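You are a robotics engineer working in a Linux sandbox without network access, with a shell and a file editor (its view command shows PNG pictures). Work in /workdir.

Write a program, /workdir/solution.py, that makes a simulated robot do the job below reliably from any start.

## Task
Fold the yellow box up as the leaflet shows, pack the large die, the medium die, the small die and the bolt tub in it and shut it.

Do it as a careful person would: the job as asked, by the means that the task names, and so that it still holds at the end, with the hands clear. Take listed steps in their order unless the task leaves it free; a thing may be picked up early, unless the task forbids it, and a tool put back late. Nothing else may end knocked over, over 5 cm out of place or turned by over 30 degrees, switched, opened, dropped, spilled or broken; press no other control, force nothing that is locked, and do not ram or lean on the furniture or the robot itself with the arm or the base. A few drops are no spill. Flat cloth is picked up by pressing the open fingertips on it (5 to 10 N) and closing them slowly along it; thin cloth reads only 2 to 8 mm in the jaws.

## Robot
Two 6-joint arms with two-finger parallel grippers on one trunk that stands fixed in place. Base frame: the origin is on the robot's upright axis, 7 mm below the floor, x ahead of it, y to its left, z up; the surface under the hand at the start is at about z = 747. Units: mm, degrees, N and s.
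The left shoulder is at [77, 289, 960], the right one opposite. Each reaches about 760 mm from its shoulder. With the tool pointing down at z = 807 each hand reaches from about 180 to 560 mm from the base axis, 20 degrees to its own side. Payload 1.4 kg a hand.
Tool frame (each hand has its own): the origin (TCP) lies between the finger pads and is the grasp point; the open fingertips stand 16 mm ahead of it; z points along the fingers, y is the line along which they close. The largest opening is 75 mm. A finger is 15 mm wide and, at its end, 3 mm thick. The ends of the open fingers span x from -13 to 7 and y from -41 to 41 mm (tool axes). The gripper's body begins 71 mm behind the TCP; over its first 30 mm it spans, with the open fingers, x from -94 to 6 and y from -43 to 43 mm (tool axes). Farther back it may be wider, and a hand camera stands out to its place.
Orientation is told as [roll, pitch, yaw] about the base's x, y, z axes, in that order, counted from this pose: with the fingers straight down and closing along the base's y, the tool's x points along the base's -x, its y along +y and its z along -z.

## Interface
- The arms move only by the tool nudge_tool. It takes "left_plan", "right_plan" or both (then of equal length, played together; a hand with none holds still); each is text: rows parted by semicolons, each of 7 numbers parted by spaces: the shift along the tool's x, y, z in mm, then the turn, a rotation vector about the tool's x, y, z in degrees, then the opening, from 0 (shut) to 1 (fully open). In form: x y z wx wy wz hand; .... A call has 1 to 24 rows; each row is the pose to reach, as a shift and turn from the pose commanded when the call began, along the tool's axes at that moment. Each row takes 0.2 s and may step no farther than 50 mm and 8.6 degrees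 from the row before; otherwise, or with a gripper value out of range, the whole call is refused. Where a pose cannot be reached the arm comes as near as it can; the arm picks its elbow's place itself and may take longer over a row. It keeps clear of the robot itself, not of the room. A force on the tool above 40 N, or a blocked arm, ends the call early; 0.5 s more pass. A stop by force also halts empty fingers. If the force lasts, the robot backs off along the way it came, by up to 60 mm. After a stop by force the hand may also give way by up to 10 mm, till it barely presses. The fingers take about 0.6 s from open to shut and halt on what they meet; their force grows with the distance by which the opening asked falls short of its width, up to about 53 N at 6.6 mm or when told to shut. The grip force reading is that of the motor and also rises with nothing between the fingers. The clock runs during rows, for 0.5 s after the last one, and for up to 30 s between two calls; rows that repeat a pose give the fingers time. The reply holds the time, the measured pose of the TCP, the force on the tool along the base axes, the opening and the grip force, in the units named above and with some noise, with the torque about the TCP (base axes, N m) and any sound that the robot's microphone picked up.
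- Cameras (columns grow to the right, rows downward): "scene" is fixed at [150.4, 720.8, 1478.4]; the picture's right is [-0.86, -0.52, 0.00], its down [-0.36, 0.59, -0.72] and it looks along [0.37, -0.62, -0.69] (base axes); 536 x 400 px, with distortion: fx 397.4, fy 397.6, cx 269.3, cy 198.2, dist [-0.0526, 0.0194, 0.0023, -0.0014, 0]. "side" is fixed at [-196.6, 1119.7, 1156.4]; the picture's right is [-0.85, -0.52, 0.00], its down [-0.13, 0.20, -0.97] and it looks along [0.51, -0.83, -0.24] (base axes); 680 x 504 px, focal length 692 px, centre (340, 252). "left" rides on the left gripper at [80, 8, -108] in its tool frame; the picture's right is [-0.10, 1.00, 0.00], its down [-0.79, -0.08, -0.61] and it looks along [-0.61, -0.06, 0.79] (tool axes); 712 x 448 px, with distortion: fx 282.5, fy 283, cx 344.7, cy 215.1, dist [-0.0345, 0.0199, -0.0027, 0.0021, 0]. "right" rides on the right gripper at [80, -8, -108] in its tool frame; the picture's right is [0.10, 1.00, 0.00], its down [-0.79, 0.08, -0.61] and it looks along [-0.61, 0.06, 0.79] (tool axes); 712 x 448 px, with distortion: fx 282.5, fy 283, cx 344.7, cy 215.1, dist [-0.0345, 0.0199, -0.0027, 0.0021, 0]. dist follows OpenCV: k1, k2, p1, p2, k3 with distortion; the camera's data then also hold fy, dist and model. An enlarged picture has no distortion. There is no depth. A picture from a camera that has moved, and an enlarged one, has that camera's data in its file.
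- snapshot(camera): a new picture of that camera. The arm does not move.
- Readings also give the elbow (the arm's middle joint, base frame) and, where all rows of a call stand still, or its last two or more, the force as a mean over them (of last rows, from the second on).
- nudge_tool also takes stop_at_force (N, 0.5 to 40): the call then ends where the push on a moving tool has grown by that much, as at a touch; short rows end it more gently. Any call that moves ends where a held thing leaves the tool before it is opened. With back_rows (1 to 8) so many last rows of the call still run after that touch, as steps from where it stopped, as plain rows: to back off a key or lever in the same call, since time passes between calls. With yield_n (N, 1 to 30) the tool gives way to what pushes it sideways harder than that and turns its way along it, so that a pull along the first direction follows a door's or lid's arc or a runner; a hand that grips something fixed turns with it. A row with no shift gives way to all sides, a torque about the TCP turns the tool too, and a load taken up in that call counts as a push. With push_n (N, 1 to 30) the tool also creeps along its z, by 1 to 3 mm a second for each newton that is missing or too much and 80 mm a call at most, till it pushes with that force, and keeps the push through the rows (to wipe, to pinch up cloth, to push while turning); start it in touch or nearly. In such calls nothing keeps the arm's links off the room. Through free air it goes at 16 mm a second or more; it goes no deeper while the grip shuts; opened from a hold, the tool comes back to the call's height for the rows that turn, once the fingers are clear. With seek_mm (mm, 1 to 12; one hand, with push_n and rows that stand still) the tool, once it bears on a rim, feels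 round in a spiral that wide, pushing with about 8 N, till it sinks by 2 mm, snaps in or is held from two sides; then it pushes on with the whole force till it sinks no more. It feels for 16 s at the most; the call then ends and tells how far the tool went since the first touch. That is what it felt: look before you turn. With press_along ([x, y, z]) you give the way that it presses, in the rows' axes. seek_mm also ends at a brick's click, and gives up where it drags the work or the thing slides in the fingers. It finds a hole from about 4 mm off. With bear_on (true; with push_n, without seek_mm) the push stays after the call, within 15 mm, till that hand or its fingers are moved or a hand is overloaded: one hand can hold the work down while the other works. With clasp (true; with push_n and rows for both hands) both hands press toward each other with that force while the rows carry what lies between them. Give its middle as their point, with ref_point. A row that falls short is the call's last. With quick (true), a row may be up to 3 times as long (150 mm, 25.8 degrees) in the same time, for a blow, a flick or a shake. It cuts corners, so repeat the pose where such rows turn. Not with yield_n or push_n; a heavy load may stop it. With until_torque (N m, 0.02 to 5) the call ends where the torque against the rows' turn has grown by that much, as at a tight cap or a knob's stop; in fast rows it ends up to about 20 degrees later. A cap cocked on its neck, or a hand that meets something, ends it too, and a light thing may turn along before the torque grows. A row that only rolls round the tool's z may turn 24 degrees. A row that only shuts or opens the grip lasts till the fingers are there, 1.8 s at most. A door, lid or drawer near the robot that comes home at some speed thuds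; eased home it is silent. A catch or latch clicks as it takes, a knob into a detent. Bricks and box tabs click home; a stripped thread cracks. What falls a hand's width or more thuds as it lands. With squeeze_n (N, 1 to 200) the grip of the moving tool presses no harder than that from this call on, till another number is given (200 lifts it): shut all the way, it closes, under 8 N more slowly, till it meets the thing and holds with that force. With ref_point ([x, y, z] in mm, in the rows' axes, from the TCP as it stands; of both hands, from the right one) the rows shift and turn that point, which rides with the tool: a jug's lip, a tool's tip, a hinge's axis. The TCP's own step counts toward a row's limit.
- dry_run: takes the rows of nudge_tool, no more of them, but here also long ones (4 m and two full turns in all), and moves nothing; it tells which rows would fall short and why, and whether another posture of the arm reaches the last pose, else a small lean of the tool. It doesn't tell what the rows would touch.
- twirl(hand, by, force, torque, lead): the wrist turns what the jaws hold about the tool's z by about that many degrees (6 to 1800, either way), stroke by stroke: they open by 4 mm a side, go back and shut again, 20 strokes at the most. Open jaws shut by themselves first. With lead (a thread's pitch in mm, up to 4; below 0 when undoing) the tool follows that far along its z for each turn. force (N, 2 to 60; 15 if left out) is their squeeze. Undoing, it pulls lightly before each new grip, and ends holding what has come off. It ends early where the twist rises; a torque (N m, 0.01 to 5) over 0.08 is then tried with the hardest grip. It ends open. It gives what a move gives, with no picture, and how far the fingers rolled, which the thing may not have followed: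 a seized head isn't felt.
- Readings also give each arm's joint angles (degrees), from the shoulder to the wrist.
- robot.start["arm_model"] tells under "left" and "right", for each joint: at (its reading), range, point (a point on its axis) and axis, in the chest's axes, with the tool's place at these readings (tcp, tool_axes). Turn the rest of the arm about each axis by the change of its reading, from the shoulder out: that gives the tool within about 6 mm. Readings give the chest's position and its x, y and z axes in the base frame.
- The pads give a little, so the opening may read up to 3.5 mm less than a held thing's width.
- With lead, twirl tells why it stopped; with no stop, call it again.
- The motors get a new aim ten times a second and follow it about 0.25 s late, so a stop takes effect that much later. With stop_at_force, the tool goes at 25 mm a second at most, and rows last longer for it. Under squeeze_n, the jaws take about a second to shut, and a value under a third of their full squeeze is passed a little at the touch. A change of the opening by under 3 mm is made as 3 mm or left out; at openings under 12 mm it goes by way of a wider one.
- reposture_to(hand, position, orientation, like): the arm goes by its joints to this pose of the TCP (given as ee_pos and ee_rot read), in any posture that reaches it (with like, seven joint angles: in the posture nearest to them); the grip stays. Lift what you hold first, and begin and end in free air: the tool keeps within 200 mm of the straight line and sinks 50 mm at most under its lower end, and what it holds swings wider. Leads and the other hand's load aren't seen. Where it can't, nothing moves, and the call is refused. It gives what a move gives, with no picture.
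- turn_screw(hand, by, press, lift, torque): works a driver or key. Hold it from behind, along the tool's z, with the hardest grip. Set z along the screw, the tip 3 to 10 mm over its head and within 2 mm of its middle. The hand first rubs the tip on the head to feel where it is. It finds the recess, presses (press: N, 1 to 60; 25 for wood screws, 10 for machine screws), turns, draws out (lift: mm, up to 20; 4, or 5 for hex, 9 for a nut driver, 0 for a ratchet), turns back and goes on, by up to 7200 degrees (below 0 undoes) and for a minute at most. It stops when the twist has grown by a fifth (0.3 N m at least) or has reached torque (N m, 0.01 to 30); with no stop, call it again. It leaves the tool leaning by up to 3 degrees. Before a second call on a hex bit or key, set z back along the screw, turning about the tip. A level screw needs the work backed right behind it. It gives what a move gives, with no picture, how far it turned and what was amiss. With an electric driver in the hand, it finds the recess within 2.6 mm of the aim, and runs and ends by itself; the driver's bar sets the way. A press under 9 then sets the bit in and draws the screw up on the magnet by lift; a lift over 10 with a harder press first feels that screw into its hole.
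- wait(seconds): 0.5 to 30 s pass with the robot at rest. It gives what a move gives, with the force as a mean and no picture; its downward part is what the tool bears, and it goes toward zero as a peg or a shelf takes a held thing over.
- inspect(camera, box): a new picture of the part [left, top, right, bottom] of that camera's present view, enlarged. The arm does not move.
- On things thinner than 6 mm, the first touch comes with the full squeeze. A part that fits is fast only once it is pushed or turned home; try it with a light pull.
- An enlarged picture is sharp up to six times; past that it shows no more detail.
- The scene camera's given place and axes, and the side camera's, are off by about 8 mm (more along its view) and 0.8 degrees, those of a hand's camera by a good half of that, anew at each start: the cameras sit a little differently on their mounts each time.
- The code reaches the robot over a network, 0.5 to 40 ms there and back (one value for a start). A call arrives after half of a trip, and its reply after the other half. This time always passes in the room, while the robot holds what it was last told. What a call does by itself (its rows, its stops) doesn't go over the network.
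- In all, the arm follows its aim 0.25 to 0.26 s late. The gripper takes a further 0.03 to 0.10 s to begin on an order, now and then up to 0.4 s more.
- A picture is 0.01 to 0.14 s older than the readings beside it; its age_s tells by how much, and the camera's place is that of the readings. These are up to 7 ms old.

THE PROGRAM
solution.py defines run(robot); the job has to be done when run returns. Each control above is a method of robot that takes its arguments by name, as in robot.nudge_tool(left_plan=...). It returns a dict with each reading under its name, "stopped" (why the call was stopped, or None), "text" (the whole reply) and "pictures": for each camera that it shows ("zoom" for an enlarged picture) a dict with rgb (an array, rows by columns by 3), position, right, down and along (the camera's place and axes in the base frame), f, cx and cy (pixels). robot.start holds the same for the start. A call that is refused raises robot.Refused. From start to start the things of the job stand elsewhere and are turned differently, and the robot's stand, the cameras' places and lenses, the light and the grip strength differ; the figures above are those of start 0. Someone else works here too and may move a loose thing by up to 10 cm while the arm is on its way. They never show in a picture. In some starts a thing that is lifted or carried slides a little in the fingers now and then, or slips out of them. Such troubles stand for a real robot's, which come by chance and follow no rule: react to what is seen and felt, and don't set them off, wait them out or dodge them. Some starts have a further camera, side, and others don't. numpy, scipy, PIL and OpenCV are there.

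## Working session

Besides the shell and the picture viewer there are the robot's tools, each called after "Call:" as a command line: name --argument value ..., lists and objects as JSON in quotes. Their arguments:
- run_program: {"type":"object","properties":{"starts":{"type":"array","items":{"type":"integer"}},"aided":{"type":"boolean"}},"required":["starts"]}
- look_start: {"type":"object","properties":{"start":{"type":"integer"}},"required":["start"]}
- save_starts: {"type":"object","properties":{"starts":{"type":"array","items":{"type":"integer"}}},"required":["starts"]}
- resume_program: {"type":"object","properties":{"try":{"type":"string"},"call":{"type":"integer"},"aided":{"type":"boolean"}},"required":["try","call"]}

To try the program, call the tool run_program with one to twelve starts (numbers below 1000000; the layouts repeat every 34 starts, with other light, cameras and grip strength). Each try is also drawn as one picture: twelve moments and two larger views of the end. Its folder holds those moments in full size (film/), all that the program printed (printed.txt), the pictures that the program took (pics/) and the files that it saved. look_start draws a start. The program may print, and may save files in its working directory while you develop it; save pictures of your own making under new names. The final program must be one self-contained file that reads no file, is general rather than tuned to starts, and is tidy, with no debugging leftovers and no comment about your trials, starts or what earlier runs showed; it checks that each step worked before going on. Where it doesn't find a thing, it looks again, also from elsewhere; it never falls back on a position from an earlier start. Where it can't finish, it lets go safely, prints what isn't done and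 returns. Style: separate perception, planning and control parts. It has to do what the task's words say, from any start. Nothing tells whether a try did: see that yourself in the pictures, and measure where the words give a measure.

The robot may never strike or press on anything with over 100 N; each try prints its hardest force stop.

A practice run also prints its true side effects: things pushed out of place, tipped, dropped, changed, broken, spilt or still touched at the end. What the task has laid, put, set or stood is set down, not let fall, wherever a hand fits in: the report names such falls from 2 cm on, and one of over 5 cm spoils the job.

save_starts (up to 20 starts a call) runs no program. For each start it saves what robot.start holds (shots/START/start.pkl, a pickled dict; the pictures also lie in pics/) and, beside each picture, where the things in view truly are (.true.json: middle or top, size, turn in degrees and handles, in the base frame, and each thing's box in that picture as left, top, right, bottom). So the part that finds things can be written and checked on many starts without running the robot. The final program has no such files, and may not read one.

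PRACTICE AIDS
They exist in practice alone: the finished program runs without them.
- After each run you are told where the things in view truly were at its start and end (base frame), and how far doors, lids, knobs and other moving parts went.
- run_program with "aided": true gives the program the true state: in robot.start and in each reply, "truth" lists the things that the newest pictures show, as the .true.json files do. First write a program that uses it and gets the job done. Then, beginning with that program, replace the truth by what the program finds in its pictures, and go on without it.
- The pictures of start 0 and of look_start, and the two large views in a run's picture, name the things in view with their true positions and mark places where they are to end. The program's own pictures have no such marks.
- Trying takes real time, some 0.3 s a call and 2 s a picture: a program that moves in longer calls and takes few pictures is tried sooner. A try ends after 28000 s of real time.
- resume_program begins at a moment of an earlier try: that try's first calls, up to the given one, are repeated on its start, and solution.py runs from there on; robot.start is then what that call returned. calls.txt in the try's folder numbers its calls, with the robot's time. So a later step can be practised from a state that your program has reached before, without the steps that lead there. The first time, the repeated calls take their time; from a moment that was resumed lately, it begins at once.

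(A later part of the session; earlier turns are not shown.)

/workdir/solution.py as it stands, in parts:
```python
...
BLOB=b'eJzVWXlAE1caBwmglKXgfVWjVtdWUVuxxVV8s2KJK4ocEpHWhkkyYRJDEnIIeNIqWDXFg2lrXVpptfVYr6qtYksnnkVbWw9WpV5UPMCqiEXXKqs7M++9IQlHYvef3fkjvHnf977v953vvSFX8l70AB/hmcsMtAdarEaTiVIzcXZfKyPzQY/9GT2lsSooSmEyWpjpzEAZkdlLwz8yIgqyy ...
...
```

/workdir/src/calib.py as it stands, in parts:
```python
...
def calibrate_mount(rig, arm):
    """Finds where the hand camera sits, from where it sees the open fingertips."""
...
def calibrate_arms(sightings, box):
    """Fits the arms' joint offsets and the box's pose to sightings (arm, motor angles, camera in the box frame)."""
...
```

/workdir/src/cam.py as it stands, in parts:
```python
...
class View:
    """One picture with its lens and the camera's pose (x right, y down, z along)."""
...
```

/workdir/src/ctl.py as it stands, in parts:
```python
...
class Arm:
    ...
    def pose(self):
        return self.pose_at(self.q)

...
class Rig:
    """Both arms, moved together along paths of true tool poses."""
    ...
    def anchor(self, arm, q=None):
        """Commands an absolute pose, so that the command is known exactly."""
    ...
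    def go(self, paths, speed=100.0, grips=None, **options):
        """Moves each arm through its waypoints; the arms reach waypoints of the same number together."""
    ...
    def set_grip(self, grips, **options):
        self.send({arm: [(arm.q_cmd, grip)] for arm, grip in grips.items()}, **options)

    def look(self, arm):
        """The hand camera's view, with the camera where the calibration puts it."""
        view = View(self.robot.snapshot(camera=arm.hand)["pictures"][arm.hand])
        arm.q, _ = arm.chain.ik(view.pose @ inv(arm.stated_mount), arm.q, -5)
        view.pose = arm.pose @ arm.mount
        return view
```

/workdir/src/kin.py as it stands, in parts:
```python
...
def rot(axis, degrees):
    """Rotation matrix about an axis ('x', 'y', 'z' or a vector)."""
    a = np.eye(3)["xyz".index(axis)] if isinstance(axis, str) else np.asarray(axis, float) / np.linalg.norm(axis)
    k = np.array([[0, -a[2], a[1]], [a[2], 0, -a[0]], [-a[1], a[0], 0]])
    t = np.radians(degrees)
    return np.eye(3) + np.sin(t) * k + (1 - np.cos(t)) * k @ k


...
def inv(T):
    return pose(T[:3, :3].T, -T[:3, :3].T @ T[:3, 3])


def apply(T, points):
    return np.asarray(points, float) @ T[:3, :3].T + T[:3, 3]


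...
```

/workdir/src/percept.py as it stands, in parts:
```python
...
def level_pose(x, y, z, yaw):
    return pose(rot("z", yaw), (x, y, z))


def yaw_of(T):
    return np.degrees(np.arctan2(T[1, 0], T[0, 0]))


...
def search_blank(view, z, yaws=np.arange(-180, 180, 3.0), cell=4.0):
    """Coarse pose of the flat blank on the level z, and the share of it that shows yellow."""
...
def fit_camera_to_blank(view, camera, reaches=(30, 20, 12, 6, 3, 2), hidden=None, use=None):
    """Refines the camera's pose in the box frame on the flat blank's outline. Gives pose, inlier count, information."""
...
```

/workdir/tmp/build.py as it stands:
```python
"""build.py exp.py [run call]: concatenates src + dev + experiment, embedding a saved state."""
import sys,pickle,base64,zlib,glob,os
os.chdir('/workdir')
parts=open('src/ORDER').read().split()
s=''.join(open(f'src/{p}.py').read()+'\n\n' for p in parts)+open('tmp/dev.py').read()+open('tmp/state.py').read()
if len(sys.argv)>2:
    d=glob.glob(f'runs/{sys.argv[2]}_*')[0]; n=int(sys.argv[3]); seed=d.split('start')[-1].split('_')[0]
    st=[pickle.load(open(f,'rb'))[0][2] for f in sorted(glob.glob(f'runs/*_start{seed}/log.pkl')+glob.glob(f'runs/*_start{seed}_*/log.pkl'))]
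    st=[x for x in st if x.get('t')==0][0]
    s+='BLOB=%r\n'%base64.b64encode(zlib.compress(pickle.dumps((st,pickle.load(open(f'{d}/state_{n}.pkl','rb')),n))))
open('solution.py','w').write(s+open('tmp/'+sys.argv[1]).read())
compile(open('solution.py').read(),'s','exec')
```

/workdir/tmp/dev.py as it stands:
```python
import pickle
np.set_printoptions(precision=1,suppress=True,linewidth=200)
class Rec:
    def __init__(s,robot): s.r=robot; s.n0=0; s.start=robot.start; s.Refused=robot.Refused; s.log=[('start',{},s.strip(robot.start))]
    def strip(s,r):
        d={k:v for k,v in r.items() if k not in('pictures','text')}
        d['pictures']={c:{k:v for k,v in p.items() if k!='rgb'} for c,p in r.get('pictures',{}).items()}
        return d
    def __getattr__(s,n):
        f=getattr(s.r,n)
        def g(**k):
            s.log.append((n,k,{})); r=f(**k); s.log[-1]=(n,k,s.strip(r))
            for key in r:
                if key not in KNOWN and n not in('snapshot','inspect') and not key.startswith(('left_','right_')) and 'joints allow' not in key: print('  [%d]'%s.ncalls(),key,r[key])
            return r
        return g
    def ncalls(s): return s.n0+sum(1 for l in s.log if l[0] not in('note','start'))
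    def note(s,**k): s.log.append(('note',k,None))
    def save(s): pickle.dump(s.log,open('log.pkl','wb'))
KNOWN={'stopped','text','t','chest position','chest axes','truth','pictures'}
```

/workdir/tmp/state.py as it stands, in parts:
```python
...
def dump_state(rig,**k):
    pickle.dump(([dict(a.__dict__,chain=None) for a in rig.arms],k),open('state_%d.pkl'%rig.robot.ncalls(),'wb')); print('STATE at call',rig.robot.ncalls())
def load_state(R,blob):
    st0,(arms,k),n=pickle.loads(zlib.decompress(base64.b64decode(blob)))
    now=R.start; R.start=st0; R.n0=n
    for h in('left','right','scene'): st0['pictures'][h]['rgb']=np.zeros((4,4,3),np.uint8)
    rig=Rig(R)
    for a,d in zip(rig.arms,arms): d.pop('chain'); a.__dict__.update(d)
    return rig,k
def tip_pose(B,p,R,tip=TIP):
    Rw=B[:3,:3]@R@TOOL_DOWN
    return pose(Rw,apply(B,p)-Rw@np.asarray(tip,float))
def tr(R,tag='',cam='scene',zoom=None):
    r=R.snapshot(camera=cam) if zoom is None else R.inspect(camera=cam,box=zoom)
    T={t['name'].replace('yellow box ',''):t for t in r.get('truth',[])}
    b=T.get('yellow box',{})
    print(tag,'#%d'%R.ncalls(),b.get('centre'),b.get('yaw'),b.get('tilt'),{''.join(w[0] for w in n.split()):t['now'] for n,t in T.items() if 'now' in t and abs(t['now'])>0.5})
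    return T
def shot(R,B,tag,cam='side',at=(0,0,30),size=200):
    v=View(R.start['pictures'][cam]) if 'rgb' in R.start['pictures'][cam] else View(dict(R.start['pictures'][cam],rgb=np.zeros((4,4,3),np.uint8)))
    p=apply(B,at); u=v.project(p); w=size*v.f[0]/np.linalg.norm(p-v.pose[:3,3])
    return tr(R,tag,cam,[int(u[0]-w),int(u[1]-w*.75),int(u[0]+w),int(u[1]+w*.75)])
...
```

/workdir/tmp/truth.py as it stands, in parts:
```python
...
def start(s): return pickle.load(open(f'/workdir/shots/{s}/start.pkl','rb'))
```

View /workdir/tmp/m0.png

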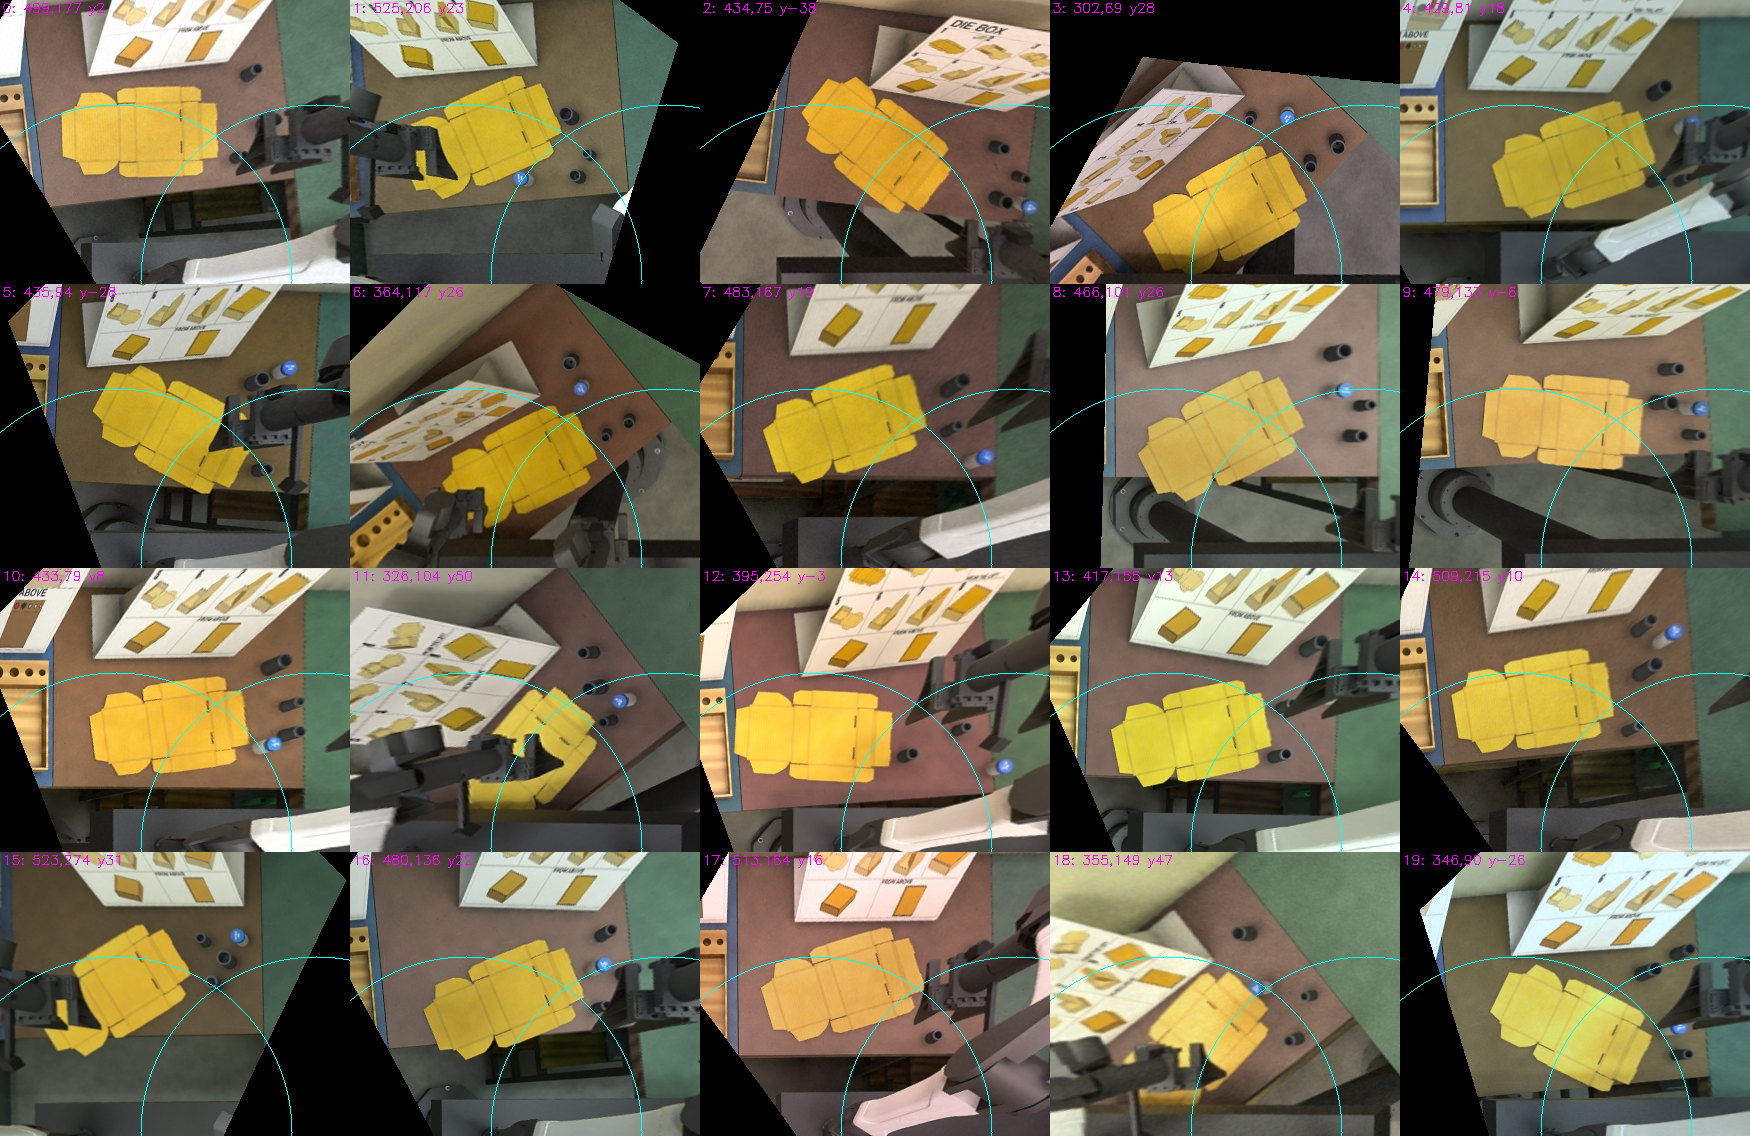

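View /workdir/tmp/m.png

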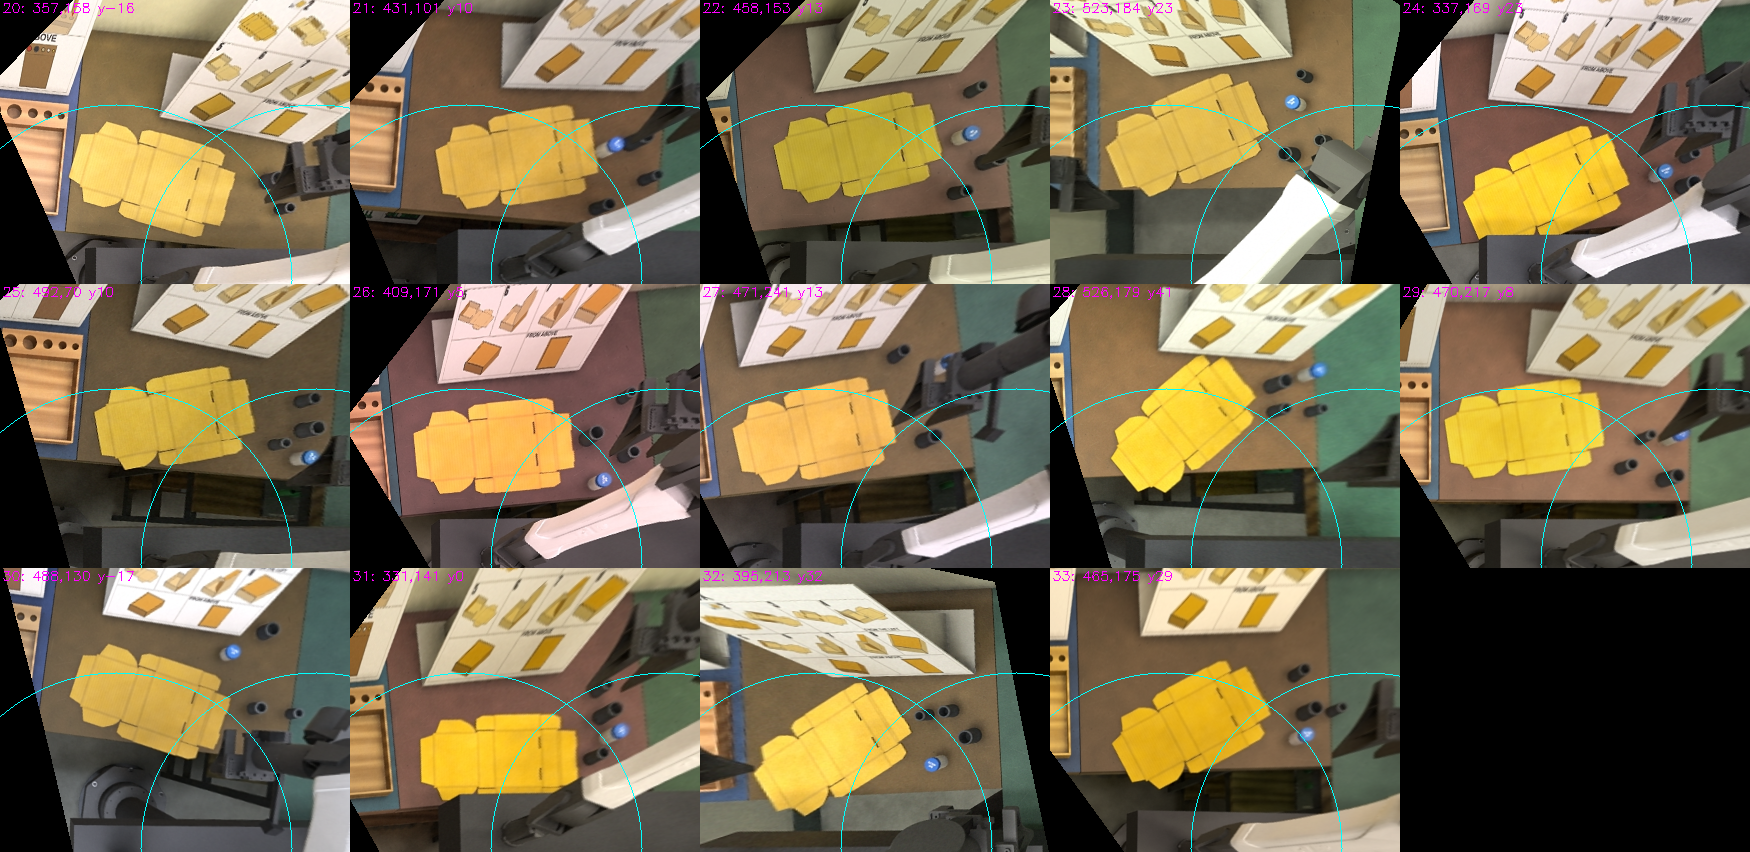

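```bash
cd /workdir; cat > tmp/e4.py <<'E'
def run(robot):
    R=Rec(robot)
    try:
        rig,k=load_state(R,BLOB); B=k['B']; L,Rr=rig.arms
        def P(x,z,roll,op): return tip_pose(B,(x,10,z),rot('y',roll)@rot('z',-90),(0,op/2,16))
        def wh(tag,pic=False): 
            T=inv(B)@L.pose; print(tag,'in',apply(T,(0,L.opening/2,16)),'out',apply(T,(0,-L.opening/2,16)),L.opening,rig.reply['left_finger_force'],rig.reply['left_wrist_force'],end=' ')
            if pic: shot(R,B,'',at=(-110,0,20),size=80)
            else: print()
        rig.set_grip({L:0.7},squeeze_n=13); wh('sq',1)
        T=inv(B)@L.pose; x=apply(T,(0,L.opening/2,16))[0]
        rig.go({L:[P(x+2,-30,r,L.opening) for r in (0,10,20)]},40,grips={L:0.6}); wh('roll',1)
        rig.go({L:[P(x+2,-30,r,L.opening) for r in (30,)]},40,grips={L:0.6}); wh('roll',1)
        dump_state(rig,B=B)
        rig.set_grip({L:1}); wh('open',1)
    finally: R.save()
E
python3 tmp/build.py e4.py 014 75
```

```text
(no output)
```

Call:
resume_program --try "014_start10" --call 75 --aided true

```text
start 10: the program ran to its end; ended at 96 s after 8 calls; force stops 0; side effects: die box is still touched; picture: runs/018_start10/film.png
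truly, at the start (base frame, mm): yellow box middle [433.0, 79.0, 733.0], turned 8.0 degrees; large die middle [606.0, -165.0, 748.0], turned -45.0 degrees; yellow box inside top [433.0, 81.0, 734.0], turned 8.0 degrees; medium die middle [403.0, -212.0, 746.0], turned 47.0 degrees; small die middle [490.0, -215.0, 745.0], turned 85.0 degrees; bolt tub middle [366.0, -135.0, 747.0], turned 47.0 degrees; yellow box left side middle [324.0, 64.0, 733.0], turned to 0.0 degrees (shut 90.0, open 0.0); yellow box left front ear middle [337.0, -32.0, 733.0], turned to -0.0 degrees (shut 90.0, open 0.0); yellow box left back ear middle [311.0, 159.0, 733.0], turned to 0.0 degrees (shut 90.0, open 0.0); yellow box front wall middle [446.0, -15.0, 733.0], turned to -0.0 degrees (shut 90.0, open 0.0); yellow box wall top middle [450.0, -43.0, 733.0], turned to -0.0 degrees (shut 90.0, open 0.0); yellow box back wall middle [420.0, 174.0, 733.0], turned to -0.0 degrees (shut 90.0, open 0.0); yellow box inner wall middle [454.0, -69.0, 733.0], turned to 0.0 degrees (shut 90.0, open 0.0); yellow box left lid wing middle [309.0, 253.0, 733.0], turned to 0.0 degrees (shut 90.0, open 0.0); yellow box lid middle [408.0, 264.0, 733.0], turned to -0.0 degrees (shut 90.0, open 0.0); yellow box right side middle [543.0, 94.0, 733.0], turned to 0.0 degrees (shut 90.0, open 0.0)
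truly, at the end (base frame, mm): yellow box middle [434.0, 79.0, 733.0], turned 8.0 degrees; large die middle [606.0, -165.0, 748.0], turned -45.0 degrees; yellow box inside top [434.0, 81.0, 734.0], turned 8.0 degrees; medium die middle [403.0, -212.0, 746.0], turned 47.0 degrees; small die middle [490.0, -215.0, 745.0], turned 85.0 degrees; bolt tub middle [366.0, -135.0, 747.0], turned 47.0 degrees; yellow box left side middle [325.0, 64.0, 736.0], turned to 6.8 degrees (shut 90.0, open 0.0); yellow box left back ear middle [312.0, 159.0, 736.0], turned to 0.0 degrees (shut 90.0, open 0.0); yellow box left front ear middle [338.0, -32.0, 736.0], turned to 0.0 degrees (shut 90.0, open 0.0); yellow box back wall middle [421.0, 174.0, 733.0], turned to 0.0 degrees (shut 90.0, open 0.0); yellow box front wall middle [447.0, -15.0, 733.0], turned to 0.0 degrees (shut 90.0, open 0.0); yellow box wall top middle [451.0, -42.0, 733.0], turned to -0.0 degrees (shut 90.0, open 0.0); yellow box inner wall middle [455.0, -69.0, 733.0], turned to -0.0 degrees (shut 90.0, open 0.0); yellow box left lid wing middle [309.0, 253.0, 733.0], turned to 0.1 degrees (shut 90.0, open 0.0); yellow box lid middle [409.0, 264.0, 733.0], turned to -0.0 degrees (shut 90.0, open 0.0); yellow box right side middle [544.0, 95.0, 733.0], turned to 0.0 degrees (shut 90.0, open 0.0)
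truly, parts that move: yellow box left side turns from 90 (shut) to 0 (open) degrees: 0 at the start, 0 to 6.8 on the way, 6.8 at the end; yellow box left front ear turns from 90 (shut) to 0 (open) degrees: -0 at the start, -0 to -0 on the way, 0 at the end; yellow box left back ear turns from 90 (shut) to 0 (open) degrees: 0 at the start, 0 to 0 on the way, 0 at the end; yellow box front wall turns from 90 (shut) to 0 (open) degrees: -0 at the start, -0 to -0 on the way, 0 at the end; yellow box wall top turns from 90 (shut) to 0 (open) degrees: -0 at the start, -0 to -0 on the way, -0 at the end; yellow box back wall turns from 90 (shut) to 0 (open) degrees: -0 at the start, -0 to -0 on the way, 0 at the end; yellow box inner wall turns from 90 (shut) to 0 (open) degrees: 0 at the start, 0 to 0 on the way, -0 at the end; yellow box left lid wing turns from 90 (shut) to 0 (open) degrees: 0 at the start, 0 to 0.1 on the way, 0.1 at the end
sq in [-75.9  11.7   2.7] out [-137.2   11.1    0.6] 61.4 8.2 [-3.6, 2.2, 19.2]  #77 [433.0, 79.0, 733.0] 8.0 0 {}
roll in [-78.1  12.    3.5] out [-121.5   11.5   19.5] 46.2 0.1 [-3.4, 2.0, 15.1]  #79 [434.0, 79.0, 733.0] 8.0 0 {'ls': 6.8}
roll in [-77.6  12.    3.9] out [-117.1   10.8   27.8] 46.2 0.1 [-3.2, 1.2, 12.6]  #81 [434.0, 79.0, 733.0] 8.0 0 {'ls': 6.8}
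STATE at call 81
open in [-77.6  13.4   6.8] out [-139.4   10.4   48.8] 74.7 0.0 [-1.4, -0.2, 4.8]  #83 [434.0, 79.0, 733.0] 8.0 0 {'ls': 6.8}
```

```bash
cd /workdir; cat > tmp/e4.py <<'E'
def run(robot):
    R=Rec(robot)
    try:
        rig,k=load_state(R,BLOB); B=k['B']; L,Rr=rig.arms
        def P(x,z,roll,op): return tip_pose(B,(x,10,z),rot('y',roll)@rot('z',-90),(0,op/2,16))
        def wh(tag,pic=False): 
            T=inv(B)@L.pose; print(tag,'in',apply(T,(0,L.opening/2,16)),'out',apply(T,(0,-L.opening/2,16)),L.opening,rig.reply['left_finger_force'],end=' ')
            if pic: shot(R,B,'',at=(-110,0,20),size=80)
            else: print()
        for n,(rolls,op) in enumerate((((10,20,30),0.5),((10,20,30),0.3),((5,10),0.0),((10,20,30),0.0))):
            rig.set_grip({L:1})
            rig.go({L:P(-66,15,0,75)},80)
            rig.go({L:P(-66,-20,-1,75)},40)
            rig.set_grip({L:0.7 if n<2 else 0},squeeze_n=10); wh('sq',1)
            T=inv(B)@L.pose; x=apply(T,(0,L.opening/2,16))[0]
            for r in rolls:
                rig.go({L:[P(x+2,-25,r,L.opening)]},40,grips={L:op}); wh('roll %d'%r,1)
            rig.go({L:P(x,-10,0,L.opening)},40,grips={L:1}); wh('open',1)
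        dump_state(rig,B=B)
    finally: R.save()
E
python3 tmp/build.py e4.py 018 81
```

```text
(no output)
```

Call:
resume_program --try "018_start10" --call 81 --aided true

```text
start 10: the program ran to its end; ended at 158 s after 50 calls; force stops 0; side effects: die box is still touched; die box left side is still touched; picture: runs/019_start10/film.png
truly, at the start (base frame, mm): yellow box middle [433.0, 79.0, 733.0], turned 8.0 degrees; large die middle [606.0, -165.0, 748.0], turned -45.0 degrees; yellow box inside top [433.0, 81.0, 734.0], turned 8.0 degrees; medium die middle [403.0, -212.0, 746.0], turned 47.0 degrees; small die middle [490.0, -215.0, 745.0], turned 85.0 degrees; bolt tub middle [366.0, -135.0, 747.0], turned 47.0 degrees; yellow box left side middle [324.0, 64.0, 733.0], turned to 0.0 degrees (shut 90.0, open 0.0); yellow box left front ear middle [337.0, -32.0, 733.0], turned to -0.0 degrees (shut 90.0, open 0.0); yellow box left back ear middle [311.0, 159.0, 733.0], turned to 0.0 degrees (shut 90.0, open 0.0); yellow box front wall middle [446.0, -15.0, 733.0], turned to -0.0 degrees (shut 90.0, open 0.0); yellow box wall top middle [450.0, -43.0, 733.0], turned to -0.0 degrees (shut 90.0, open 0.0); yellow box back wall middle [420.0, 174.0, 733.0], turned to -0.0 degrees (shut 90.0, open 0.0); yellow box inner wall middle [454.0, -69.0, 733.0], turned to 0.0 degrees (shut 90.0, open 0.0); yellow box left lid wing middle [309.0, 253.0, 733.0], turned to 0.0 degrees (shut 90.0, open 0.0); yellow box lid middle [408.0, 264.0, 733.0], turned to -0.0 degrees (shut 90.0, open 0.0); yellow box right side middle [543.0, 94.0, 733.0], turned to 0.0 degrees (shut 90.0, open 0.0)
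truly, at the end (base frame, mm): yellow box middle [442.0, 80.0, 733.0], turned 8.0 degrees; large die middle [606.0, -165.0, 748.0], turned -45.0 degrees; yellow box inside top [442.0, 81.0, 734.0], turned 8.0 degrees; medium die middle [403.0, -212.0, 746.0], turned 47.0 degrees; small die middle [490.0, -215.0, 745.0], turned 85.0 degrees; bolt tub middle [366.0, -135.0, 747.0], turned 47.0 degrees; yellow box left side middle [333.0, 64.0, 740.0], turned to 16.4 degrees (shut 90.0, open 0.0); yellow box left back ear middle [320.0, 158.0, 739.0], turned to 0.0 degrees (shut 90.0, open 0.0); yellow box left front ear middle [348.0, -32.0, 739.0], turned to 0.0 degrees (shut 90.0, open 0.0); yellow box back wall middle [428.0, 175.0, 733.0], turned to 0.0 degrees (shut 90.0, open 0.0); yellow box front wall middle [456.0, -15.0, 733.0], turned to 0.1 degrees (shut 90.0, open 0.0); yellow box inner wall middle [464.0, -69.0, 733.0], turned to -0.0 degrees (shut 90.0, open 0.0); yellow box wall top middle [460.0, -42.0, 733.0], turned to -0.0 degrees (shut 90.0, open 0.0); yellow box left lid wing middle [316.0, 253.0, 733.0], turned to 0.3 degrees (shut 90.0, open 0.0); yellow box lid middle [415.0, 264.0, 733.0], turned to -0.0 degrees (shut 90.0, open 0.0); yellow box right side middle [552.0, 96.0, 733.0], turned to 0.1 degrees (shut 90.0, open 0.0)
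truly, parts that move: yellow box left side turns from 90 (shut) to 0 (open) degrees: 0 at the start, 0 to 42.1 on the way, 16.4 at the end; yellow box left front ear turns from 90 (shut) to 0 (open) degrees: -0 at the start, -0 to -0 on the way, 0 at the end; yellow box left back ear turns from 90 (shut) to 0 (open) degrees: 0 at the start, 0 to 0 on the way, 0 at the end; yellow box front wall turns from 90 (shut) to 0 (open) degrees: -0 at the start, -0 to 0.2 on the way, 0.1 at the end; yellow box wall top turns from 90 (shut) to 0 (open) degrees: -0 at the start, -0 to -0 on the way, -0 at the end; yellow box back wall turns from 90 (shut) to 0 (open) degrees: -0 at the start, -0 to -0 on the way, 0 at the end; yellow box inner wall turns from 90 (shut) to 0 (open) degrees: 0 at the start, 0 to 0 on the way, -0 at the end; yellow box left lid wing turns from 90 (shut) to 0 (open) degrees: 0 at the start, 0 to 0.3 on the way, 0.3 at the end
sq in [-77.   11.6   2.9] out [-133.9   11.1    0.7] 57.0 7.0  #86 [435.0, 80.0, 733.0] 8.0 0 {'ls': 6.7}
roll 10 in [-80.5  10.9   3.1] out [-131.5   10.5   12.1] 51.8 6.9  #88 [436.0, 80.0, 733.0] 8.0 0 {'ls': 20.6}
roll 20 in [-86.1  10.1   3.7] out [-121.6    9.5   17.6] 38.1 0.0  #90 [438.0, 80.0, 733.0] 8.0 0 {'ls': 7.3}
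roll 30 in [-85.8  10.1   4. ] out [-117.8    9.    24.5] 38.1 0.1  #92 [438.0, 80.0, 733.0] 8.0 0 {'ls': 7.3}
open in [-83.6  23.    4.9] out [-157.8   21.4   11.1] 74.4 0.1  #94 [438.0, 80.0, 733.0] 8.0 0 {'ls': 7.2}
sq in [-77.2  11.9   3. ] out [-130.4   11.3    0.8] 53.3 6.7  #99 [438.0, 80.0, 733.0] 8.0 0 {'ls': 7.2}
roll 10 in [-80.8  11.4   3.2] out [-127.7   11.    11.5] 47.7 6.8  #101 [440.0, 80.0, 733.0] 8.0 0 {'ls': 20.3}
roll 20 in [-85.5  11.1   5. ] out [-124.    10.6   20.2] 41.4 7.3  #103 [441.0, 80.0, 733.0] 8.0 0 {'ls': 5.2}
roll 30 in [-89.2  10.8   5.6] out [-108.6   10.4   17.7] 22.9 0.1  #105 [440.0, 79.0, 733.0] 8.0 0 {'ls': 3.5}
open in [-85.6  11.6   4.7] out [-158.7   10.4   13.2] 73.6 0.0  #107 [440.0, 79.0, 733.0] 8.0 0 {'ls': 1.6}
sq in [-78.2  11.6   2.8] out [-127.8   11.1    0.7] 49.6 11.5  #112 [441.0, 80.0, 733.0] 8.0 0 {'ls': 7.1}
roll 5 in [-78.2  11.5   2.7] out [-127.2   11.1    6.7] 49.2 10.1  #114 [441.0, 80.0, 733.0] 8.0 0 {'ls': 14.9}
roll 10 in [-78.   11.4   3.3] out [-126.1   11.1   11.6] 48.8 8.7  #116 [441.0, 80.0, 733.0] 8.0 0 {'ls': 20.3}
open in [-76.7  11.8   4.6] out [-151.    11.     7.3] 74.4 0.0  #118 [441.0, 80.0, 733.0] 8.0 0 {'ls': 8.3}
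sq in [-79.1   9.5   3.1] out [-127.1    9.     0.9] 48.1 8.5  #123 [441.0, 80.0, 733.0] 8.0 0 {'ls': 8.3}
roll 10 in [-80.9   9.3   3.1] out [-125.3    8.9   11.3] 45.1 8.3  #125 [442.0, 80.0, 733.0] 8.0 0 {'ls': 20.6}
roll 20 in [-81.    9.    3.7] out [-122.9    8.7   19.6] 44.8 6.5  #127 [442.0, 80.0, 733.0] 8.0 0 {'ls': 31.2}
roll 30 in [-82.5   9.5   5.7] out [-118.7    9.    27.9] 42.5 10.9  #129 [442.0, 80.0, 733.0] 8.0 0 {'ls': 42.1}
open in [-78.5  10.3   4.7] out [-152.4    9.8    8.1] 74.0 0.1  #131 [442.0, 80.0, 733.0] 8.0 0 {'ls': 16.4}
STATE at call 131
```

```bash
cd /workdir; cat > tmp/e4.py <<'E'
def run(robot):
    R=Rec(robot)
    try:
        rig,k=load_state(R,BLOB); B=k['B']; L,Rr=rig.arms
        B=B@pose(p=(9,0,0))
        def P(x,z,roll,op): return tip_pose(B,(x,10,z),rot('y',roll)@rot('z',-90),(0,op/2,16))
        def wh(tag,pic=False): 
            T=inv(B)@L.pose; print(tag,'in',apply(T,(0,L.opening/2,16)),'out',apply(T,(0,-L.opening/2,16)),L.opening,rig.reply['left_finger_force'],end=' ')
            if pic: shot(R,B,'',at=(-110,0,20),size=80)
            else: print()
        rig.go({L:P(-80,25,0,75)},80); wh('up',1)
        for n in range(2):
            rig.go({L:P(-68,15,0,75)},80)
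            rig.go({L:P(-68,-25,-1,75)},40)
            rig.set_grip({L:0},squeeze_n=7); wh('sq',1)
            T=inv(B)@L.pose; x=apply(T,(0,L.opening/2,16))[0]
            for r in (15,30):
                rig.go({L:[P(x+2,-25,r,L.opening)]},40); wh('roll %d'%r,1)
            rig.set_grip({L:1}); wh('open',1)
            rig.go({L:P(-68,15,0,75)},80); wh('up',1)
        dump_state(rig,B=B)
    finally: R.save()
E
python3 tmp/build.py e4.py 019 131
```

```text
(no output)
```

Call:
resume_program --try "019_start10" --call 131 --aided true

```text
start 10: the program ran to its end; ended at 193 s after 26 calls; force stops 0; side effects: none; picture: runs/020_start10/film.png
truly, at the start (base frame, mm): yellow box middle [433.0, 79.0, 733.0], turned 8.0 degrees; large die middle [606.0, -165.0, 748.0], turned -45.0 degrees; yellow box inside top [433.0, 81.0, 734.0], turned 8.0 degrees; medium die middle [403.0, -212.0, 746.0], turned 47.0 degrees; small die middle [490.0, -215.0, 745.0], turned 85.0 degrees; bolt tub middle [366.0, -135.0, 747.0], turned 47.0 degrees; yellow box left side middle [324.0, 64.0, 733.0], turned to 0.0 degrees (shut 90.0, open 0.0); yellow box left front ear middle [337.0, -32.0, 733.0], turned to -0.0 degrees (shut 90.0, open 0.0); yellow box left back ear middle [311.0, 159.0, 733.0], turned to 0.0 degrees (shut 90.0, open 0.0); yellow box front wall middle [446.0, -15.0, 733.0], turned to -0.0 degrees (shut 90.0, open 0.0); yellow box wall top middle [450.0, -43.0, 733.0], turned to -0.0 degrees (shut 90.0, open 0.0); yellow box back wall middle [420.0, 174.0, 733.0], turned to -0.0 degrees (shut 90.0, open 0.0); yellow box inner wall middle [454.0, -69.0, 733.0], turned to 0.0 degrees (shut 90.0, open 0.0); yellow box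 left lid wing middle [309.0, 253.0, 733.0], turned to 0.0 degrees (shut 90.0, open 0.0); yellow box lid middle [408.0, 264.0, 733.0], turned to -0.0 degrees (shut 90.0, open 0.0); yellow box right side middle [543.0, 94.0, 733.0], turned to 0.0 degrees (shut 90.0, open 0.0)
truly, at the end (base frame, mm): yellow box middle [453.0, 81.0, 733.0], turned 9.0 degrees; large die middle [606.0, -165.0, 748.0], turned -45.0 degrees; yellow box inside top [452.0, 83.0, 734.0], turned 9.0 degrees; medium die middle [403.0, -212.0, 746.0], turned 47.0 degrees; small die middle [490.0, -215.0, 745.0], turned 85.0 degrees; bolt tub middle [366.0, -135.0, 747.0], turned 47.0 degrees; yellow box left side middle [346.0, 64.0, 744.0], turned to 28.3 degrees (shut 90.0, open 0.0); yellow box left back ear middle [331.0, 158.0, 744.0], turned to 0.0 degrees (shut 90.0, open 0.0); yellow box left front ear middle [362.0, -32.0, 744.0], turned to -0.0 degrees (shut 90.0, open 0.0); yellow box back wall middle [437.0, 176.0, 733.0], turned to -0.0 degrees (shut 90.0, open 0.0); yellow box front wall middle [468.0, -13.0, 733.0], turned to 0.0 degrees (shut 90.0, open 0.0); yellow box inner wall middle [477.0, -67.0, 733.0], turned to -0.0 degrees (shut 90.0, open 0.0); yellow box left lid wing middle [323.0, 252.0, 733.0], turned to 0.2 degrees (shut 90.0, open 0.0); yellow box wall top middle [473.0, -40.0, 733.0], turned to -0.0 degrees (shut 90.0, open 0.0); yellow box lid middle [423.0, 265.0, 733.0], turned to 0.0 degrees (shut 90.0, open 0.0); yellow box right side middle [562.0, 99.0, 733.0], turned to 0.1 degrees (shut 90.0, open 0.0)
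truly, parts that move: yellow box left side turns from 90 (shut) to 0 (open) degrees: 0 at the start, 0 to 59 on the way, 28.3 at the end; yellow box left front ear turns from 90 (shut) to 0 (open) degrees: -0 at the start, -0 to -0 on the way, -0 at the end; yellow box left back ear turns from 90 (shut) to 0 (open) degrees: 0 at the start, 0 to 0 on the way, 0 at the end; yellow box front wall turns from 90 (shut) to 0 (open) degrees: -0 at the start, -0 to 0.2 on the way, 0 at the end; yellow box wall top turns from 90 (shut) to 0 (open) degrees: -0 at the start, -0 to -0 on the way, -0 at the end; yellow box back wall turns from 90 (shut) to 0 (open) degrees: -0 at the start, -0 to -0 on the way, -0 at the end; yellow box inner wall turns from 90 (shut) to 0 (open) degrees: 0 at the start, 0 to 0 on the way, -0 at the end; yellow box left lid wing turns from 90 (shut) to 0 (open) degrees: 0 at the start, 0 to 0.3 on the way, 0.2 at the end
up in [-83.9  13.2  23.3] out [-158.6   12.8   23.5] 74.7 0.0  #133 [442.0, 80.0, 733.0] 8.0 0 {'ls': 16.4}
sq in [-75.5  12.2   2.7] out [-134.3   11.9    0.4] 58.8 4.2  #137 [442.0, 80.0, 733.0] 8.0 0 {'ls': 16.3}
roll 15 in [-85.   10.6   3.5] out [-127.3   10.4   15.7] 44.0 5.8  #139 [447.0, 80.0, 733.0] 9.0 0 {'ls': 31.1}
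roll 30 in [-84.3  10.9   4.5] out [-121.4   10.3   28.2] 44.0 4.7  #141 [447.0, 80.0, 733.0] 9.0 0 {'ls': 47.5}
open in [-84.3  11.9   6.7] out [-145.     9.7   50.2] 74.7 0.0  #143 [447.0, 80.0, 733.0] 9.0 0 {'ls': 20.3}
up in [-73.2  13.6  10.6] out [-148.3   13.3   12.6] 75.1 0.1  #145 [447.0, 80.0, 733.0] 9.0 0 {'ls': 20.3}
sq in [-77.4  11.7   2.5] out [-130.2   11.1    0.3] 52.9 4.7  #149 [447.0, 80.0, 733.0] 9.0 0 {'ls': 20.3}
roll 15 in [-84.   10.5   4.7] out [-123.2   10.1   15.6] 40.7 13.6  #151 [449.0, 80.0, 733.0] 9.0 0 {'ls': 39.0}
roll 30 in [-85.5  11.    9.9] out [-115.    10.4   28.2] 34.8 13.0  #153 [449.0, 80.0, 733.0] 9.0 0 {'ls': 59.0}
open in [-71.5  11.4   7. ] out [-134.4    9.7   47.2] 74.7 0.2  #155 [453.0, 81.0, 733.0] 9.0 0 {'ls': 28.3}
up in [-73.8  13.2  11.5] out [-148.8   12.9   12.9] 75.1 0.1  #157 [453.0, 81.0, 733.0] 9.0 0 {'ls': 28.3}
STATE at call 157
```

```bash
cd /workdir; cat > tmp/e4.py <<'E'
def run(robot):
    R=Rec(robot)
    try:
        rig,k=load_state(R,BLOB); B=k['B']; L,Rr=rig.arms
        B=B@pose(p=(11,0,0))
        def P(x,z,roll,op): return tip_pose(B,(x,10,z),rot('y',roll)@rot('z',-90),(0,op/2,16))
        def wh(tag,pic=False): 
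            T=inv(B)@L.pose; print(tag,'in',apply(T,(0,L.opening/2,16)),'out',apply(T,(0,-L.opening/2,16)),L.opening,rig.reply['left_finger_force'],end=' ')
            if pic: shot(R,B,'',at=(-90,0,20),size=80)
            else: print()
        def rel():
            rig.set_grip({L:1}); wh('open',1)
            rig.go({L:P(-68,15,0,75)},80); wh('up',1)
        rig.go({L:P(-72,15,0,75)},80)
        rig.go({L:P(-72,-25,5,75)},40)
        rig.set_grip({L:0},squeeze_n=10); wh('sq',1)
        rig.go({L:[P(-78,-25,20,L.opening)]},40); wh('roll',1)
        rig.go({L:[P(-80,-25,0,L.opening)]},40); wh('roll',1)
        rig.go({L:[P(-83,-10,0,4)]},40); wh('roll',1)
        rel()
        rig.go({L:P(-75,-15,5,75)},40)
        rig.set_grip({L:0},squeeze_n=10); wh('sq',1)
        rig.go({L:[P(-83,-10,0,4)]},40); wh('roll',1)
        R.wait(seconds=20)
        rel()
        rig.go({L:P(-75,-15,5,75)},40)
        rig.set_grip({L:0},squeeze_n=10); wh('sq',1)
        dump_state(rig,B=B)
        rig.go({L:[P(-83,-10,0,4),P(-81,-10,30,4)]},40); wh('roll',1)
        rig.go({L:[P(-81,-10,0,4)]},40,grips={L:0.5}); wh('roll',1)
        rel()
        R.wait(seconds=30); wh('later',1)
        dump_state(rig,B=B)
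    finally: R.save()
E
python3 tmp/build.py e4.py 020 157
```

```text
(no output)
```

Call:
resume_program --try "020_start10" --call 157 --aided true

```text
start 10: the program ran to its end; ended at 285 s after 37 calls; force stops 0; side effects: none; picture: runs/021_start10/film.png
truly, at the start (base frame, mm): yellow box middle [433.0, 79.0, 733.0], turned 8.0 degrees; large die middle [606.0, -165.0, 748.0], turned -45.0 degrees; yellow box inside top [433.0, 81.0, 734.0], turned 8.0 degrees; medium die middle [403.0, -212.0, 746.0], turned 47.0 degrees; small die middle [490.0, -215.0, 745.0], turned 85.0 degrees; bolt tub middle [366.0, -135.0, 747.0], turned 47.0 degrees; yellow box left side middle [324.0, 64.0, 733.0], turned to 0.0 degrees (shut 90.0, open 0.0); yellow box left front ear middle [337.0, -32.0, 733.0], turned to -0.0 degrees (shut 90.0, open 0.0); yellow box left back ear middle [311.0, 159.0, 733.0], turned to 0.0 degrees (shut 90.0, open 0.0); yellow box front wall middle [446.0, -15.0, 733.0], turned to -0.0 degrees (shut 90.0, open 0.0); yellow box wall top middle [450.0, -43.0, 733.0], turned to -0.0 degrees (shut 90.0, open 0.0); yellow box back wall middle [420.0, 174.0, 733.0], turned to -0.0 degrees (shut 90.0, open 0.0); yellow box inner wall middle [454.0, -69.0, 733.0], turned to 0.0 degrees (shut 90.0, open 0.0); yellow box left lid wing middle [309.0, 253.0, 733.0], turned to 0.0 degrees (shut 90.0, open 0.0); yellow box lid middle [408.0, 264.0, 733.0], turned to -0.0 degrees (shut 90.0, open 0.0); yellow box right side middle [543.0, 94.0, 733.0], turned to 0.0 degrees (shut 90.0, open 0.0)
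truly, at the end (base frame, mm): yellow box middle [466.0, 78.0, 733.0], turned 7.0 degrees; large die middle [606.0, -165.0, 748.0], turned -45.0 degrees; yellow box inside top [465.0, 79.0, 734.0], turned 7.0 degrees; medium die middle [403.0, -212.0, 746.0], turned 47.0 degrees; small die middle [490.0, -215.0, 745.0], turned 85.0 degrees; bolt tub middle [366.0, -135.0, 747.0], turned 47.0 degrees; yellow box left side middle [358.0, 64.0, 742.0], turned to 23.9 degrees (shut 90.0, open 0.0); yellow box left back ear middle [346.0, 159.0, 742.0], turned to -0.0 degrees (shut 90.0, open 0.0); yellow box left front ear middle [370.0, -32.0, 742.0], turned to -0.0 degrees (shut 90.0, open 0.0); yellow box back wall middle [454.0, 173.0, 733.0], turned to -0.0 degrees (shut 90.0, open 0.0); yellow box front wall middle [477.0, -18.0, 733.0], turned to 0.0 degrees (shut 90.0, open 0.0); yellow box left lid wing middle [343.0, 253.0, 733.0], turned to 0.4 degrees (shut 90.0, open 0.0); yellow box inner wall middle [484.0, -71.0, 733.0], turned to 0.0 degrees (shut 90.0, open 0.0); yellow box wall top middle [480.0, -45.0, 733.0], turned to -0.0 degrees (shut 90.0, open 0.0); yellow box lid middle [443.0, 262.0, 733.0], turned to -0.0 degrees (shut 90.0, open 0.0); yellow box right side middle [575.0, 91.0, 733.0], turned to 0.1 degrees (shut 90.0, open 0.0)
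truly, parts that move: yellow box left side turns from 90 (shut) to 0 (open) degrees: 0 at the start, 0 to 59 on the way, 23.9 at the end; yellow box left front ear turns from 90 (shut) to 0 (open) degrees: -0 at the start, -0 to -0 on the way, -0 at the end; yellow box left back ear turns from 90 (shut) to 0 (open) degrees: 0 at the start, 0 to 0 on the way, -0 at the end; yellow box front wall turns from 90 (shut) to 0 (open) degrees: -0 at the start, -0 to 0.1 on the way, 0 at the end; yellow box wall top turns from 90 (shut) to 0 (open) degrees: -0 at the start, -0 to -0 on the way, -0 at the end; yellow box back wall turns from 90 (shut) to 0 (open) degrees: -0 at the start, -0 to -0 on the way, -0 at the end; yellow box inner wall turns from 90 (shut) to 0 (open) degrees: 0 at the start, 0 to 0 on the way, 0 at the end; yellow box left lid wing turns from 90 (shut) to 0 (open) degrees: 0 at the start, 0 to 0.4 on the way, 0.4 at the end
sq in [-76.2   9.4   2.7] out [-132.     9.4    6.4] 55.9 7.1  #161 [453.0, 81.0, 733.0] 9.0 0 {'ls': 28.5}
roll in [-86.2   9.    4.4] out [-124.8    8.6   18.7] 41.1 10.7  #163 [457.0, 82.0, 733.0] 10.0 0 {'ls': 45.2}
roll in [-85.8   8.9   4.8] out [-126.5    8.2    5.3] 40.7 9.5  #165 [457.0, 82.0, 733.0] 10.0 0 {'ls': 26.3}
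roll in [-71.5  10.7  11.6] out [-100.7   10.8   11.6] 29.2 7.8  #167 [478.0, 84.0, 733.0] 9.0 0 {'ls': 35.9}
open in [-45.1   7.6  10.6] out [-119.8    8.4    9.8] 74.7 0.0  #169 [478.0, 83.0, 733.0] 9.0 0 {'ls': 28.7}
up in [-70.8  16.4  12.5] out [-145.5   16.    13. ] 74.7 0.1  #171 [477.0, 83.0, 733.0] 9.0 0 {'ls': 28.5}
sq in [-82.9   8.8   4.7] out [-122.8    9.3    7. ] 40.0 8.2  #174 [466.0, 78.0, 733.0] 7.0 0 {'ls': 13.5}
roll in [-80.2  10.4   4.8] out [-119.7   10.8    6.6] 39.6 7.9  #176 [466.0, 78.0, 733.0] 7.0 0 {'ls': 13.5}
open in [-65.6   9.5   3.6] out [-139.8   10.7    7.9] 74.4 0.0  #179 [469.0, 79.0, 733.0] 7.0 0 {'ls': 21.1}
up in [-74.9  18.5  11. ] out [-149.5   18.1   12.6] 74.7 0.0  #181 [469.0, 79.0, 733.0] 7.0 0 {'ls': 21.1}
sq in [-80.9   9.7   4. ] out [-124.1   10.1    6.7] 43.3 7.0  #184 [464.0, 76.0, 733.0] 7.0 0 {'ls': 22.0}
STATE at call 184
roll in [-80.8  10.7   9.1] out [-112.6   10.2   30.1] 38.1 7.3  #186 [465.0, 76.0, 733.0] 7.0 0 {'ls': 54.3}
roll in [-81.7  10.7   7.2] out [-119.8   10.3    9.3] 38.1 6.3  #188 [465.0, 76.0, 733.0] 7.0 0 {'ls': 24.8}
open in [-57.3   7.3   4.6] out [-132.     6.4    6.3] 74.7 0.1  #190 [466.0, 77.0, 733.0] 7.0 0 {'ls': 23.9}
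up in [-71.4  15.9  11.4] out [-146.5   15.4   12.6] 75.1 0.0  #192 [466.0, 78.0, 733.0] 7.0 0 {'ls': 23.9}
later in [-71.4  15.9  11.4] out [-146.5   15.4   12.6] 75.1 0.0  #194 [466.0, 78.0, 733.0] 7.0 0 {'ls': 23.9}
STATE at call 194
```

```bash
cd /workdir
cat > tmp/e3.py <<'E'
def run(robot):
    R=Rec(robot)
    try:
        rig=Rig(R); L,Rr=rig.arms
        v=View(robot.start['pictures']['scene']); B,sc=search_blank(v,741)
        B=B@pose(p=(0,0,-3))
        for a in rig.arms: rig.anchor(a)
        S=[]
        def sight(a):
            v=rig.look(a); cam,n,H=fit_camera_to_blank(v,inv(B)@v.pose)
            if n>150: S.append((a,a.q.copy(),cam))
        for a,views in ((L,[(-40,0,90,0,10,0),(-60,30,70,-40,0,15),(20,20,80,-70,0,0),(30,-20,70,-70,-15,-15),(-60,-40,70,30,0,-15),(-50,0,130,0,-20,0)]),
                        (Rr,[(-60,-30,70,40,0,15),(-40,-40,70,0,-5,5),(0,-60,70,70,-10,0),(30,-60,70,70,-15,-15),(-60,-60,70,-10,0,15),(-50,-40,130,0,-20,0)])):
            for k,(x,y,z,yaw,p,r) in enumerate(views):
                try: rig.go({a:tip_pose(B,(x,y,z),rot('z',yaw)@rot('y',p)@rot('x',r))},160)
                except Unreachable as e: print(e); continue
                if k==0: calibrate_mount(rig,a)
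                sight(a)
                B,res=calibrate_arms(S,B)
            rig.go({a:tip_pose(B,(-30,220 if a is L else -200,150),np.eye(3))},160)
        print(len(res),np.abs(res*[1.5,1.5,1.5,.35,.35,.35]).max(0)); print(B[:3,3],yaw_of(B),L.offset,Rr.offset)
        T=tr(R)
        dump_state(rig,B=B,M=B@inv(true_box(T)))
    finally: R.save()
E
cat >> tmp/state.py <<'E'
HINGE={'left side':(-86.5,0),'right side':(86.5,0),'front wall':(0,-71.5),'back wall':(0,71.5)}
def true_box(T):
    b=T['yellow box']; c=np.array(b['centre'],float); yaw=b['yaw']
    a=[(np.array(HINGE[n]),np.array(T[n]['pivot'][:2])-c[:2]) for n in HINGE if n in T]
    if len(a)>1:
        A=np.array([x[0] for x in a]); P=np.array([x[1] for x in a]); A=np.vstack([A,[0,0]]); P=np.vstack([P,[0,0]])
        Am,Pm=A.mean(0),P.mean(0); H=(A-Am).T@(P-Pm); y2=np.degrees(np.arctan2(H[0,1]-H[1,0],H[0,0]+H[1,1]))
        yaw=np.clip(y2,yaw-.5,yaw+.5) if abs(y2-yaw)<5 else yaw
        c[:2]+=Pm-rot('z',yaw)[:2,:2]@Am
    return level_pose(c[0],c[1],c[2]-1.5,yaw)
E
python3 tmp/build.py e3.py
```

```text
(no output)
```

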